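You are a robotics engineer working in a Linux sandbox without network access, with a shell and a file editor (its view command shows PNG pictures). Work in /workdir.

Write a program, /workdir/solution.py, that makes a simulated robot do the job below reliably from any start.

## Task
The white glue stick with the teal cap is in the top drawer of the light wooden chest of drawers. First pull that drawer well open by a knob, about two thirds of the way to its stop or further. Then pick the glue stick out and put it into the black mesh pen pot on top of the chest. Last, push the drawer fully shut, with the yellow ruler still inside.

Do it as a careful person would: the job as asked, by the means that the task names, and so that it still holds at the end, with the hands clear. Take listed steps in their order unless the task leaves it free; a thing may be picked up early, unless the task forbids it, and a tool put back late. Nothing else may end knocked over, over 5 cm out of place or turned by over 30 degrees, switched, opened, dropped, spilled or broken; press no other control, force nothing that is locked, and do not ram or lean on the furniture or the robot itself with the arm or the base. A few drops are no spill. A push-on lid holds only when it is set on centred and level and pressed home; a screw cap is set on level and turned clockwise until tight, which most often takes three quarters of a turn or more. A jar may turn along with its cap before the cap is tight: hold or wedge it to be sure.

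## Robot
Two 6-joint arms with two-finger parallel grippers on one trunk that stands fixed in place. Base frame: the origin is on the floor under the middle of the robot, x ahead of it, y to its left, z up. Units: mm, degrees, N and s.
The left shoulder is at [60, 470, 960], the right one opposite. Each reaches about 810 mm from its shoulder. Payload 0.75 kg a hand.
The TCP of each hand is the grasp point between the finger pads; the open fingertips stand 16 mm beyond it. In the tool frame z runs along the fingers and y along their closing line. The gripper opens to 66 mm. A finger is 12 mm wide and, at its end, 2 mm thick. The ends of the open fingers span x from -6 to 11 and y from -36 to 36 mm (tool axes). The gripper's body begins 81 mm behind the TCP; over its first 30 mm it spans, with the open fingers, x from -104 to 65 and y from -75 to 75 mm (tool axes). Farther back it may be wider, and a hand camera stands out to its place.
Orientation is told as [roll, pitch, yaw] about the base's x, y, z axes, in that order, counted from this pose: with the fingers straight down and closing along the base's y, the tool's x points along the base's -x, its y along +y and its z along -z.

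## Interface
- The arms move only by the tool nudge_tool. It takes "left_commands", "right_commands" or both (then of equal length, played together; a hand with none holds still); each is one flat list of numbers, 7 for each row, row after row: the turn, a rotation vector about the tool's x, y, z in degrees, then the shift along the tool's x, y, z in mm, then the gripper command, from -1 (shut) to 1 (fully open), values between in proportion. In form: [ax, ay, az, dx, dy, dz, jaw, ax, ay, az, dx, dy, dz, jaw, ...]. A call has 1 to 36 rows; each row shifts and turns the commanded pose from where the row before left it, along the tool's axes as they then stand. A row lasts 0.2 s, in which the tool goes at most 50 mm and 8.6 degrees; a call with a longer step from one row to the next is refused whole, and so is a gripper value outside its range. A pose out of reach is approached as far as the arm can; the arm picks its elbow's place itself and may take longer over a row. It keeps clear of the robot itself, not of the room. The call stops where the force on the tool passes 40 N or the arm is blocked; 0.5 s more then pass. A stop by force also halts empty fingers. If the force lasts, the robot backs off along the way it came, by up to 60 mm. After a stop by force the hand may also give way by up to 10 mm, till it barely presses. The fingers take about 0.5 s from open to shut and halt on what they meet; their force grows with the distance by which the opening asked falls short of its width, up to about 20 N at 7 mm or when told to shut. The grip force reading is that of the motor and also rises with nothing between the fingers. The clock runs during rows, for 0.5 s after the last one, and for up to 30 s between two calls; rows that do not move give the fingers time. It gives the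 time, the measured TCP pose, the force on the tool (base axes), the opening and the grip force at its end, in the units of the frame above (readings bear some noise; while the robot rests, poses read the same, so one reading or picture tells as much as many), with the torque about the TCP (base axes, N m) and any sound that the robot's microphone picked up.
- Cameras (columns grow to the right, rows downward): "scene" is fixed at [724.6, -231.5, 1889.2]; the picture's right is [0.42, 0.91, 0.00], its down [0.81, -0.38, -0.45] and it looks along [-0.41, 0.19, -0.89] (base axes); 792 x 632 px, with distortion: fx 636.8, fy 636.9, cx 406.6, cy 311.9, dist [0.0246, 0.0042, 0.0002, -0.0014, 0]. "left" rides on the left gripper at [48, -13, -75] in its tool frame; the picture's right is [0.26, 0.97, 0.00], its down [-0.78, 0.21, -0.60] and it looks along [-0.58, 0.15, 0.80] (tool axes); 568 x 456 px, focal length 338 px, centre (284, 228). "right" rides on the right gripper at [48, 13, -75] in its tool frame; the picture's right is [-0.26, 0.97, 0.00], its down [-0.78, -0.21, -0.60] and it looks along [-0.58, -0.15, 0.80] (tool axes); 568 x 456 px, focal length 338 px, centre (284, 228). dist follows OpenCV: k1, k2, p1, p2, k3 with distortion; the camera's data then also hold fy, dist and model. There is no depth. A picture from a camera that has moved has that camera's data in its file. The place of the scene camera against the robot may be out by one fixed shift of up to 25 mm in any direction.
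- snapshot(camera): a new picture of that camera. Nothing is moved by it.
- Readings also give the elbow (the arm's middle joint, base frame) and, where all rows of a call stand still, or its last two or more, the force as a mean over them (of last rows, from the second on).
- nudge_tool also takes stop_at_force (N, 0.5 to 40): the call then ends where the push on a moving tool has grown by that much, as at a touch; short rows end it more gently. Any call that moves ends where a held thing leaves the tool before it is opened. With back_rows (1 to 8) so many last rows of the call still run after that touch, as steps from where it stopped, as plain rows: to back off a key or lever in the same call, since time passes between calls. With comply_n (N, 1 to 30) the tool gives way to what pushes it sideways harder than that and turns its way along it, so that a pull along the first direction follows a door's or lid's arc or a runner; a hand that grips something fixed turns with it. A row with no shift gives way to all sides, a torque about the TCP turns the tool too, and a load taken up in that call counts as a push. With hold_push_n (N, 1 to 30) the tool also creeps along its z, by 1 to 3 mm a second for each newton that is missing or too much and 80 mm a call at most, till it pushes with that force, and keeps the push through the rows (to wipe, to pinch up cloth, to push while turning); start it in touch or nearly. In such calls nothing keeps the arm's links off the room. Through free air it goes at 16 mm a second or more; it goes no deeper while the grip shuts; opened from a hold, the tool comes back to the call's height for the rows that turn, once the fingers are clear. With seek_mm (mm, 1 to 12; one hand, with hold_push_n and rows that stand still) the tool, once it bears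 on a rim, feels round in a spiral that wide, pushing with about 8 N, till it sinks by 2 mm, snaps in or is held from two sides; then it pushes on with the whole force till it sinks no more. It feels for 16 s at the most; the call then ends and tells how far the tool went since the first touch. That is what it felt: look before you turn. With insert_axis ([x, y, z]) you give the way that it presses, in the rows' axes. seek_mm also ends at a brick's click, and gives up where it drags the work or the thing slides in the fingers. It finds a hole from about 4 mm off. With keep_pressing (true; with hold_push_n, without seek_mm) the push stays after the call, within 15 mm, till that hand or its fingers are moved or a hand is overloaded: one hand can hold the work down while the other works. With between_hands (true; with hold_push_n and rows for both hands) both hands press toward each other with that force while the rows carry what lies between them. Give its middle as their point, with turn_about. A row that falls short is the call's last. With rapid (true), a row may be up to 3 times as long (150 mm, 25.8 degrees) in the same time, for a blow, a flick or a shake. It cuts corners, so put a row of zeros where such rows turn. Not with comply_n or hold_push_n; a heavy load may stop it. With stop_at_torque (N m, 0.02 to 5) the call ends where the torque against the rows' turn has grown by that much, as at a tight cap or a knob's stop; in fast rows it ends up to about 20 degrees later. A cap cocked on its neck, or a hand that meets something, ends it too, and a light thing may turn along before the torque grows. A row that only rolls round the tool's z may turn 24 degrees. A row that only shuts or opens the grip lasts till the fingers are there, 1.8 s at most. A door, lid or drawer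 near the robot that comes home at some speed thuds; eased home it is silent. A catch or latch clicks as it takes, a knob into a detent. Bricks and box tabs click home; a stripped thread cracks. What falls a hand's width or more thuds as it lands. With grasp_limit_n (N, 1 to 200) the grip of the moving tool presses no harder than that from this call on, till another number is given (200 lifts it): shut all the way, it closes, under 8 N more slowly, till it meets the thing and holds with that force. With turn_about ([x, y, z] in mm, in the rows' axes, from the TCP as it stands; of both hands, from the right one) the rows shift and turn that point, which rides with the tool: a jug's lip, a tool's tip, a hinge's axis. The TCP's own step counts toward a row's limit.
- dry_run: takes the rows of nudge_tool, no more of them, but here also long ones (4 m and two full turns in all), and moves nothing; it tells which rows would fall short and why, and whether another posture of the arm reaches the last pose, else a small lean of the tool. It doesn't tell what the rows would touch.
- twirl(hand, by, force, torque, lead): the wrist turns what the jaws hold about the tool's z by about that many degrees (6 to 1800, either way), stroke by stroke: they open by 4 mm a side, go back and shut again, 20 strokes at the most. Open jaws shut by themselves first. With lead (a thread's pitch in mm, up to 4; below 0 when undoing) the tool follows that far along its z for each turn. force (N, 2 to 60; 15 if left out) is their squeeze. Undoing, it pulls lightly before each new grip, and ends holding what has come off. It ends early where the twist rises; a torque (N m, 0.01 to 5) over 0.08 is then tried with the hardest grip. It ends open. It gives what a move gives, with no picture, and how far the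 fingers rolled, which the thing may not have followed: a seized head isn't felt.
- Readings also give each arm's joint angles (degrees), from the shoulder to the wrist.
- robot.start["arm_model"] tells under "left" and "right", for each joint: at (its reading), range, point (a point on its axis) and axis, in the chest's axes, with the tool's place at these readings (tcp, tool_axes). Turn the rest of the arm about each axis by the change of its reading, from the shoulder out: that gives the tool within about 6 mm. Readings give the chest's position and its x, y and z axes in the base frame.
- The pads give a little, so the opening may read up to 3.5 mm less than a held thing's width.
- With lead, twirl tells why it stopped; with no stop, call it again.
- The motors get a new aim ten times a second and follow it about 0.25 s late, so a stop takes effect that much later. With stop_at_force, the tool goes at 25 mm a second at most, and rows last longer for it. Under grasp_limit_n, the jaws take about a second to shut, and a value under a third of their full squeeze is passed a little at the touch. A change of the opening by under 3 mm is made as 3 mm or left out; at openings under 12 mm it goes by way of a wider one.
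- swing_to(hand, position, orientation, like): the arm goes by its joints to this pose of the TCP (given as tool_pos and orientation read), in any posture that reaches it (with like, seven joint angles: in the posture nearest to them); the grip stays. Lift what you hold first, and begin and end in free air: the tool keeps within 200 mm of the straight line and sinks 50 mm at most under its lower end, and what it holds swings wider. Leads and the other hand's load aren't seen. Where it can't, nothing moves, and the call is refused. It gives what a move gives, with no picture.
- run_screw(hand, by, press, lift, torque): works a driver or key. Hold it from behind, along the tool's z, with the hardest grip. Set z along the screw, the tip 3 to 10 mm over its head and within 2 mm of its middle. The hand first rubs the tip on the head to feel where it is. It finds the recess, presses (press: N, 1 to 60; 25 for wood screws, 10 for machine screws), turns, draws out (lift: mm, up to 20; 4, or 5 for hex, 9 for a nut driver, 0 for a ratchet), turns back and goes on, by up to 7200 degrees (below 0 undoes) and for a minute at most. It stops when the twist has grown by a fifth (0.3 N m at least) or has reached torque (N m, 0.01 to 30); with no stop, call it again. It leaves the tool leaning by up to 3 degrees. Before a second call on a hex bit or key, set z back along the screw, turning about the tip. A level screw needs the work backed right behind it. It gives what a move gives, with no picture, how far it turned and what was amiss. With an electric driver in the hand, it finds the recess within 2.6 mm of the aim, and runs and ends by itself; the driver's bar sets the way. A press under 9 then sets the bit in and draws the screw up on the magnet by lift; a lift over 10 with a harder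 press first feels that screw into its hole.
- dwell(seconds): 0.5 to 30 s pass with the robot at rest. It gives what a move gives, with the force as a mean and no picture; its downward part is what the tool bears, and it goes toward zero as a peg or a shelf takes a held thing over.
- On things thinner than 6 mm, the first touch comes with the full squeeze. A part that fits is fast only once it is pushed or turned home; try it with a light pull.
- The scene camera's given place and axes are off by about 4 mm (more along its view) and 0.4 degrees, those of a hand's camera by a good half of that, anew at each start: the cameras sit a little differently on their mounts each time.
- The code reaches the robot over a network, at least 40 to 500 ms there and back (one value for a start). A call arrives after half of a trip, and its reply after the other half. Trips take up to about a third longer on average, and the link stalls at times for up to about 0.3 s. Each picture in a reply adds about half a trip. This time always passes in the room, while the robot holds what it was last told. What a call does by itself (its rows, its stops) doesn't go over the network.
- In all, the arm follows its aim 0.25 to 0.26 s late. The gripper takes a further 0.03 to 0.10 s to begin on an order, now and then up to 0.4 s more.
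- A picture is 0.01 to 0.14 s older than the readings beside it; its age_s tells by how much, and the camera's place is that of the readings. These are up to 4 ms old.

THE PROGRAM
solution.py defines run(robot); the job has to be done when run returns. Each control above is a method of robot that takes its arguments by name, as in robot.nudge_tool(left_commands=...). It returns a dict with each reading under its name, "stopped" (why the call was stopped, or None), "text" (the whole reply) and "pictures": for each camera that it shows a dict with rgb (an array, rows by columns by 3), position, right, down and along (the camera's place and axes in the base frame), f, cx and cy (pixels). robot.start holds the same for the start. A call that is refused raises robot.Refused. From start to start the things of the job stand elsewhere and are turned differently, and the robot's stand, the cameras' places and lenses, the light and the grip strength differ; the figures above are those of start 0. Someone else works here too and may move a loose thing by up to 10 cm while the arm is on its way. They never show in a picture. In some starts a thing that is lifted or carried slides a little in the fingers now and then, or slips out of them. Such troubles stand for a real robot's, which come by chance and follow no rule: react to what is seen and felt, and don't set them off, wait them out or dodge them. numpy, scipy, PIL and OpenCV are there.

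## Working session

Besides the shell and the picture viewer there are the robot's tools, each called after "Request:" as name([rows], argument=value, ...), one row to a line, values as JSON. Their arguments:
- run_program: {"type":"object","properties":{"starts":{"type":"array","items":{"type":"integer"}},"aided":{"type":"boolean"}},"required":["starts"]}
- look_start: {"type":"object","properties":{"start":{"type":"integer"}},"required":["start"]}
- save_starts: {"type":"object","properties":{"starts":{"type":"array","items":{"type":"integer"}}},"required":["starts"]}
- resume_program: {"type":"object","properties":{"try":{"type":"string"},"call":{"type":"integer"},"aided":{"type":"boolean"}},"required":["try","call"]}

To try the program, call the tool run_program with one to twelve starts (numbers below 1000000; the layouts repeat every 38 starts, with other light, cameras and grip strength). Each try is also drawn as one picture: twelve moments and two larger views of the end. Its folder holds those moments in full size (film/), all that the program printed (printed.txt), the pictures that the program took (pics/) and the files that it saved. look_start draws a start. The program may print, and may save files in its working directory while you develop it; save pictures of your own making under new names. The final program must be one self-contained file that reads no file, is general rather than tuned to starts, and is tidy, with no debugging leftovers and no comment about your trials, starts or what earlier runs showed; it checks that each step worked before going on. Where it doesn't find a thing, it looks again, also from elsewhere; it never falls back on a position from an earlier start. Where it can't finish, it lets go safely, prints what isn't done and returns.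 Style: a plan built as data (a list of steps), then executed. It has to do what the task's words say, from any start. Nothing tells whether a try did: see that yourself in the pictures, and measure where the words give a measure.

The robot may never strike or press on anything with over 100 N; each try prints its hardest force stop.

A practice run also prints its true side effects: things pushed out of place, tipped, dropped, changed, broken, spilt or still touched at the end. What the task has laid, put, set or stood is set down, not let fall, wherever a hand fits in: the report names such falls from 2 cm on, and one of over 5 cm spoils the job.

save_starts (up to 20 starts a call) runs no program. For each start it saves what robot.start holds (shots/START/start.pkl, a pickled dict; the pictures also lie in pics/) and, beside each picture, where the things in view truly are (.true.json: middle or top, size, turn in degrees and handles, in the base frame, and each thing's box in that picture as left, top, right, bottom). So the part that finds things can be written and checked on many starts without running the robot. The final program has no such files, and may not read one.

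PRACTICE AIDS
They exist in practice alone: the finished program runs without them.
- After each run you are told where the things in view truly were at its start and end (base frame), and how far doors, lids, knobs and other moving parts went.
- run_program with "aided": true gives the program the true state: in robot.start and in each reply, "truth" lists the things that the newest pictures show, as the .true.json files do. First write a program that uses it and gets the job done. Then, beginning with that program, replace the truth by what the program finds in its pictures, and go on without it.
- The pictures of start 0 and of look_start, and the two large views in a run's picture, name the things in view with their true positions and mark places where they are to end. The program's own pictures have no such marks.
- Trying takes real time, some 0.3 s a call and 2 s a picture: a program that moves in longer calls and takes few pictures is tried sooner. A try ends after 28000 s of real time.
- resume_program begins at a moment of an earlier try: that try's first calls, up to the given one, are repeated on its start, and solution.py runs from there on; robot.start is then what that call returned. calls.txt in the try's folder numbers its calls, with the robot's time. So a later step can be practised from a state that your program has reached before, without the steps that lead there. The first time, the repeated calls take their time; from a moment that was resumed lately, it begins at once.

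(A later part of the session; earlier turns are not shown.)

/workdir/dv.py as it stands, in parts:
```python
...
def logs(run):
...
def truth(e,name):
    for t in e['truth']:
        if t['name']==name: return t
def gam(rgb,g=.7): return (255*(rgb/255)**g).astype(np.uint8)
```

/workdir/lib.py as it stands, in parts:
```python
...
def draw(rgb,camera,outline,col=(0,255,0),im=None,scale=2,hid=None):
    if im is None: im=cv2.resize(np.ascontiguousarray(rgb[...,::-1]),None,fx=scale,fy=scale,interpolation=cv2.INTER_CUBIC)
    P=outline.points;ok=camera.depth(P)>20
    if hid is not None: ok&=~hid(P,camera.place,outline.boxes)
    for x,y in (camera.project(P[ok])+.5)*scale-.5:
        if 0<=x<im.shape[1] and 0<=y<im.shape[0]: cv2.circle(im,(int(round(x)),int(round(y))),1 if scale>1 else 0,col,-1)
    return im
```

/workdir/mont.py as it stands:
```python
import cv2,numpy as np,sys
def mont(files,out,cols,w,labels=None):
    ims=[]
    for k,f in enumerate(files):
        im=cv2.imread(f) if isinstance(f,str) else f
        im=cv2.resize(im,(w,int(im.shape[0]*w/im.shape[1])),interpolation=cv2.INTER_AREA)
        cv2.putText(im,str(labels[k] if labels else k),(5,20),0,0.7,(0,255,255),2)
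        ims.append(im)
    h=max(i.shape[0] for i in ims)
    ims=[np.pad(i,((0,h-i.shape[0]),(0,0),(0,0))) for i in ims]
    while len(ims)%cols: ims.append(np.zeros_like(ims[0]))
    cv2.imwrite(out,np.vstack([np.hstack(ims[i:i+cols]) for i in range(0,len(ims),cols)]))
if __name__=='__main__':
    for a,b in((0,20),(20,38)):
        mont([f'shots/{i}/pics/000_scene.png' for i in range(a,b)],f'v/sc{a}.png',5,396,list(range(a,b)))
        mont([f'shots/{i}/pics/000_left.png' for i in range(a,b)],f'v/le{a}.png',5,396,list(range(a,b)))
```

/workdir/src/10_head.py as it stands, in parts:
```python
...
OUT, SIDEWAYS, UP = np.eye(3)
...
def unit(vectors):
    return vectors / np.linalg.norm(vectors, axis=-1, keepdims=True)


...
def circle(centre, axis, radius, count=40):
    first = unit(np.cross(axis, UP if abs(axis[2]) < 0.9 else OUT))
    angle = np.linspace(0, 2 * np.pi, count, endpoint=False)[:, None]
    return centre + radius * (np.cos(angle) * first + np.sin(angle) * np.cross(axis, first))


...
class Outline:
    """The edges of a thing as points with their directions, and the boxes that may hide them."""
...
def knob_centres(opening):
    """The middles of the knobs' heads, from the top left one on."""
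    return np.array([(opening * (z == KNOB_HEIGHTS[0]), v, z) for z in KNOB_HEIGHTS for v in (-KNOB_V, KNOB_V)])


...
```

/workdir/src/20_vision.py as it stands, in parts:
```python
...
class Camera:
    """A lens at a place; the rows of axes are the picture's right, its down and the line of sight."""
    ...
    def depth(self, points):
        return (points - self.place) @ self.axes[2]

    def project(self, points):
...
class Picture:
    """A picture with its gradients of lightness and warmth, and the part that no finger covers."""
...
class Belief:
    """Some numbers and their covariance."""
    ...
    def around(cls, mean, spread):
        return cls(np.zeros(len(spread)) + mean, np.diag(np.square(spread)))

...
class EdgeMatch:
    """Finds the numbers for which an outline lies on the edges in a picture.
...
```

View /workdir/v/a.png

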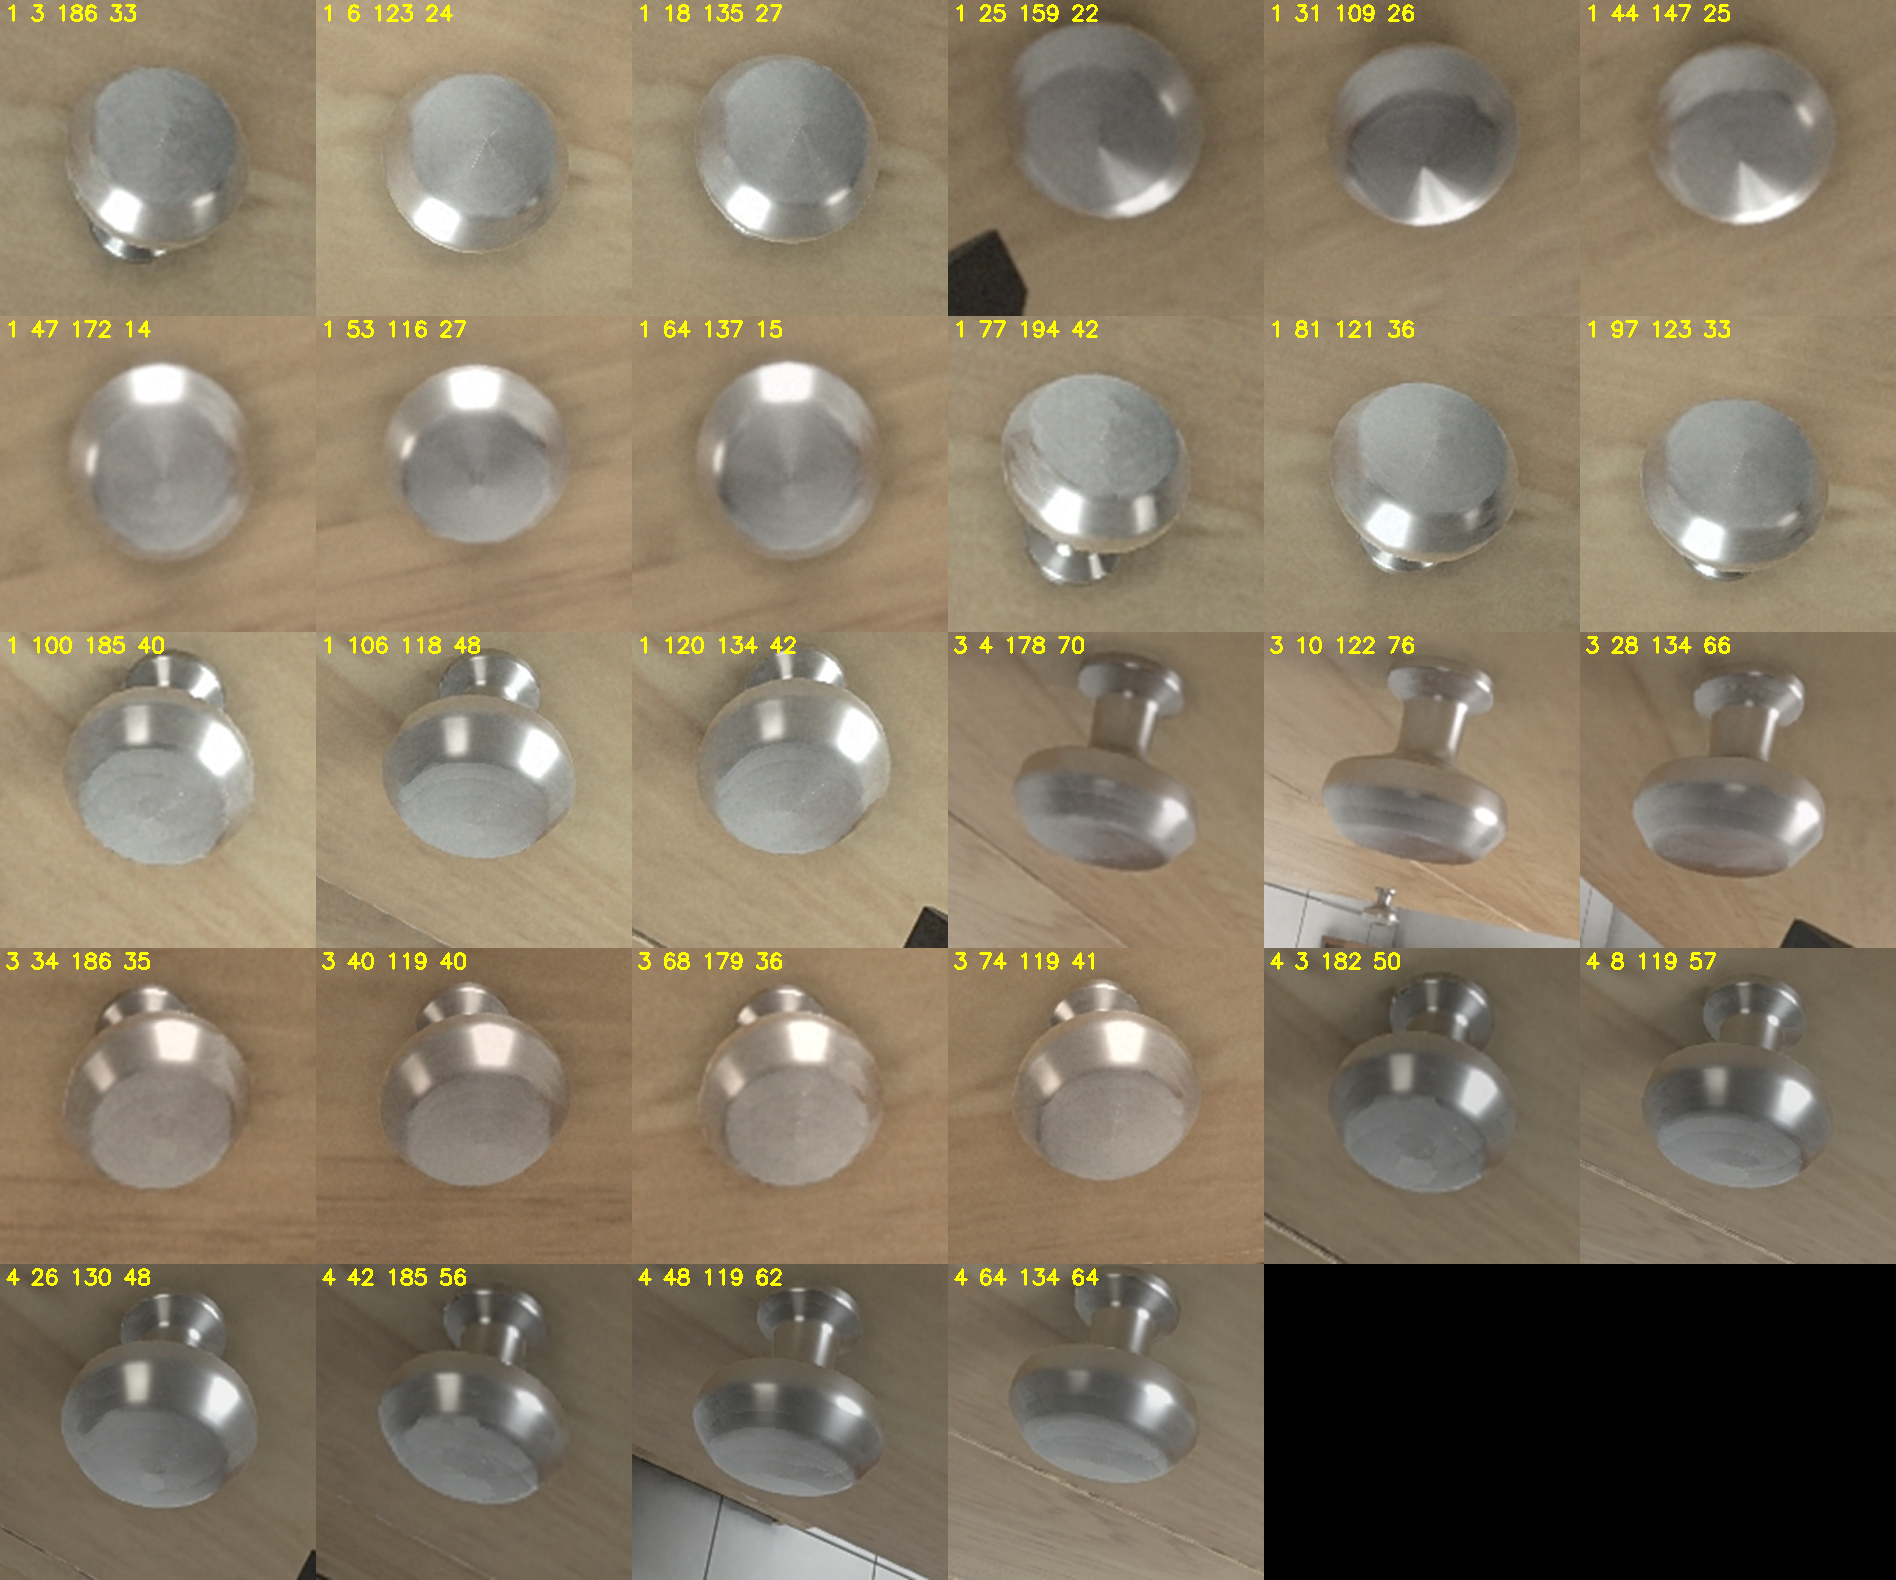

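```bash
cd /workdir; cat > t19.py <<'E'
from dv import *
def silhouette(eye, centre, axis, profile, count=80):
    normals = circle(np.zeros(3), unit(eye - centre), 1, 72)
    radial = normals - np.outer(normals @ axis, axis)
    heights, radii = np.transpose(profile)
    corners = centre + heights[:, None, None] * axis + radii[:, None, None] * unit(radial + 1e-9)
    seen = ((corners - eye) * normals).sum(-1) / ((corners - eye) @ unit(centre - eye))
    loop = corners[seen.argmax(0), np.arange(72)]
    loop = np.vstack([loop, loop[:1]])
    flat = (loop - eye) / ((loop - eye) @ unit(centre - eye))[:, None]
    run = np.append(0, np.cumsum(np.linalg.norm(np.diff(flat, axis=0), axis=1)))
    return np.column_stack([np.interp(np.arange(count) / count * run[-1], run, part) for part in loop.T])
items=[]
for run in ('007_start1','007_start3','007_start4'):
  for e in logs(run):
    if e['side']=='scene':continue
    c=Camera(e['raw'],*e['cam']);t=truth(e,'top chest drawer')['now']
    for k in knob_centres(t)[:2]:
        d=np.linalg.norm(k-c.place);p=c.project(k)
        if d<200 and 50<p[0]<520 and 50<p[1]<400: items.append((run,e,c,k))
sh=np.array([7,13,-4,15.5,-26,10.])
res=[]
for it in range(3):
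  ims=[];lab=[];out=[];W=[]
  for run,e,c,k in items:
    P=Picture(e['raw']['rgb'])
    def model(x):
        kk=k+x[:3]
        head=silhouette(c.place,kk,OUT,[(0,17),(x[3],x[4]),(x[5],x[6])])
        fl=circle(kk+x[7]*OUT,OUT,x[8])
        o=Outline([head,fl]);
        return c,o
    m=EdgeMatch(P,lambda x:model(np.append(x,sh)),Belief.around(0,[5,3,3]),900,noise=1)
    x0=np.append(m.belief.mean,sh)
    m=EdgeMatch(P,model,Belief.around(x0,[3,3,3,1,1,1,1,2,1]),0,noise=1);x=m.belief.mean
    out.append(x[3:]);W.append(1/np.diag(m.belief.cov)[3:]-1/np.array([1,1,1,1,2,1])**2)
    if it==2:print(run,e['n'],x,round(m.score),'err hand-knob est', e['opening']-truth(e,'top chest drawer')['now'])
    im=draw(gam(e['raw']['rgb']),*model(x),scale=3);X,Y=(c.project(k)*3).astype(int);r=int(3*338*34/c.depth(k))
    ims.append(cv2.resize(np.pad(im,((400,400),(400,400),(0,0)))[Y+400-r:Y+400+r,X+400-r:X+400+r],(400,400)));lab.append(f"{run[-1]} {e['n']}")
  W=np.array(W);sh=(np.array(out)*W).sum(0)/W.sum(0);print(sh.round(2).tolist())
mont(ims,'v/a.png',6,316,lab)
E
OMP_NUM_THREADS=1 python3 t19.py
```

```text
[6.23, 12.96, -4.32, 15.74, -24.94, 9.84]
[5.75, 12.92, -4.56, 16.23, -24.64, 9.8]
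007_start1 3 [  3.2   0.8   1.3   6.   13.4  -4.3  16.2 -24.9   9.4] 13 err hand-knob est 0.03870661191282933
007_start1 6 [  4.1   0.5   2.    5.8  12.9  -4.5  16.2 -25.2  10.5] 13 err hand-knob est 0.0
007_start1 18 [  6.7   1.8   0.8   5.8  12.9  -4.7  16.5 -24.4   9.8] 17 err hand-knob est -18.545299299070734
007_start1 25 [  9.9  -5.2  -8.2   5.8  12.9  -4.6  16.3 -22.9  11.2] 15 err hand-knob est -14.786060805319522
007_start1 31 [  4.1  -1.9  -4.6   5.8  12.9  -4.5  16.2 -23.7  10.6] 24 err hand-knob est -11.566020780612945
007_start1 44 [  3.1  -2.4  -4.1   5.8  12.9  -4.3  16.3 -24.3  10.8] 22 err hand-knob est -12.286377191631146
007_start1 47 [  6.1   1.2   2.7   5.8  12.9  -4.6  16.2 -24.6   9.5] 14 err hand-knob est -10.788102130300018
007_start1 53 [  3.3   1.1   3.9   5.8  12.9  -4.8  16.2 -25.5  10.5] 20 err hand-knob est -9.44775647806756
007_start1 64 [  3.7   0.3   2.    5.8  12.9  -4.6  16.2 -24.9   9.5] 17 err hand-knob est -0.06740250805805204
007_start1 77 [  9.7   3.3   5.4   5.7  12.9  -4.7  16.3 -25.    9.5] 20 err hand-knob est -0.5403865453388903
007_start1 81 [  8.3   0.6   3.8   5.5  13.1  -4.6  16.3 -26.5   8.6] 23 err hand-knob est -0.23507695220459368
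007_start1 97 [  3.2   0.7   2.7   5.8  13.1  -4.1  15.3 -24.6   9.4] 19 err hand-knob est -4.434091472788081
007_start1 100 [  6.3  -3.6   4.4   5.4  12.6  -4.6  16.6 -24.2  10.3] 18 err hand-knob est -5.2259953871317695
007_start1 106 [  5.1  -3.7   5.    5.4  12.9  -4.5  16.5 -25.5   9.6] 27 err hand-knob est -4.9138013647419285
007_start1 120 [  3.7  -4.4   4.    5.4  13.   -4.5  16.6 -23.   10.2] 26 err hand-knob est 0.0
007_start3 4 [  5.9  -3.9   2.4   5.7  12.9  -5.1  15.7 -25.5   9. ] 17 err hand-knob est 0.0838076353335781
007_start3 10 [  6.3  -5.4   1.5   5.6  12.9  -5.   15.9 -23.8  10.9] 21 err hand-knob est 0.43062538019457025
007_start3 28 [  8.7  -5.5  -0.3   5.3  13.3  -4.7  16.1 -22.8   9.9] 24 err hand-knob est 1.4752696727071566
007_start3 34 [  5.5  -1.2   3.2   6.   13.2  -4.6  16.1 -23.8  10.2] 18 err hand-knob est 1.0890311088552949
007_start3 40 [  4.4  -0.6   2.1   5.6  12.8  -5.   16.6 -23.4  10.3] 22 err hand-knob est 1.3025469291251852
007_start3 68 [  4.7  -0.1   3.1   5.8  13.   -4.4  16.3 -24.   10. ] 18 err hand-knob est 0.28669768458343015
007_start3 74 [  4.   -0.1   2.7   5.4  12.8  -5.1  16.3 -24.6   9.8] 25 err hand-knob est 0.6166395947638534
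007_start4 3 [  6.8  -2.6   4.1   5.8  13.3  -4.6  16.1 -25.    9.7] 17 err hand-knob est 0.0
007_start4 8 [  7.3  -3.1   4.1   5.3  13.1  -4.7  16.5 -23.4   9.8] 23 err hand-knob est 0.0
007_start4 26 [  9.4  -4.3   5.2   5.   13.2  -4.5  16.6 -23.4  10. ] 28 err hand-knob est -1.054725757348649
007_start4 42 [  6.9  -3.8   5.5   5.5  13.1  -4.7  16.3 -24.4  10.2] 17 err hand-knob est -1.6382736192752532
007_start4 48 [  6.7  -4.7   5.8   5.4  12.9  -4.6  16.3 -24.3  10.1] 24 err hand-knob est -1.5406330211767454
007_start4 64 [  3.7  -4.6   6.    5.8  13.   -4.6  16.2 -24.3  10.3] 23 err hand-knob est -0.4
[5.5, 13.22, -4.73, 16.25, -24.08, 9.91]
```

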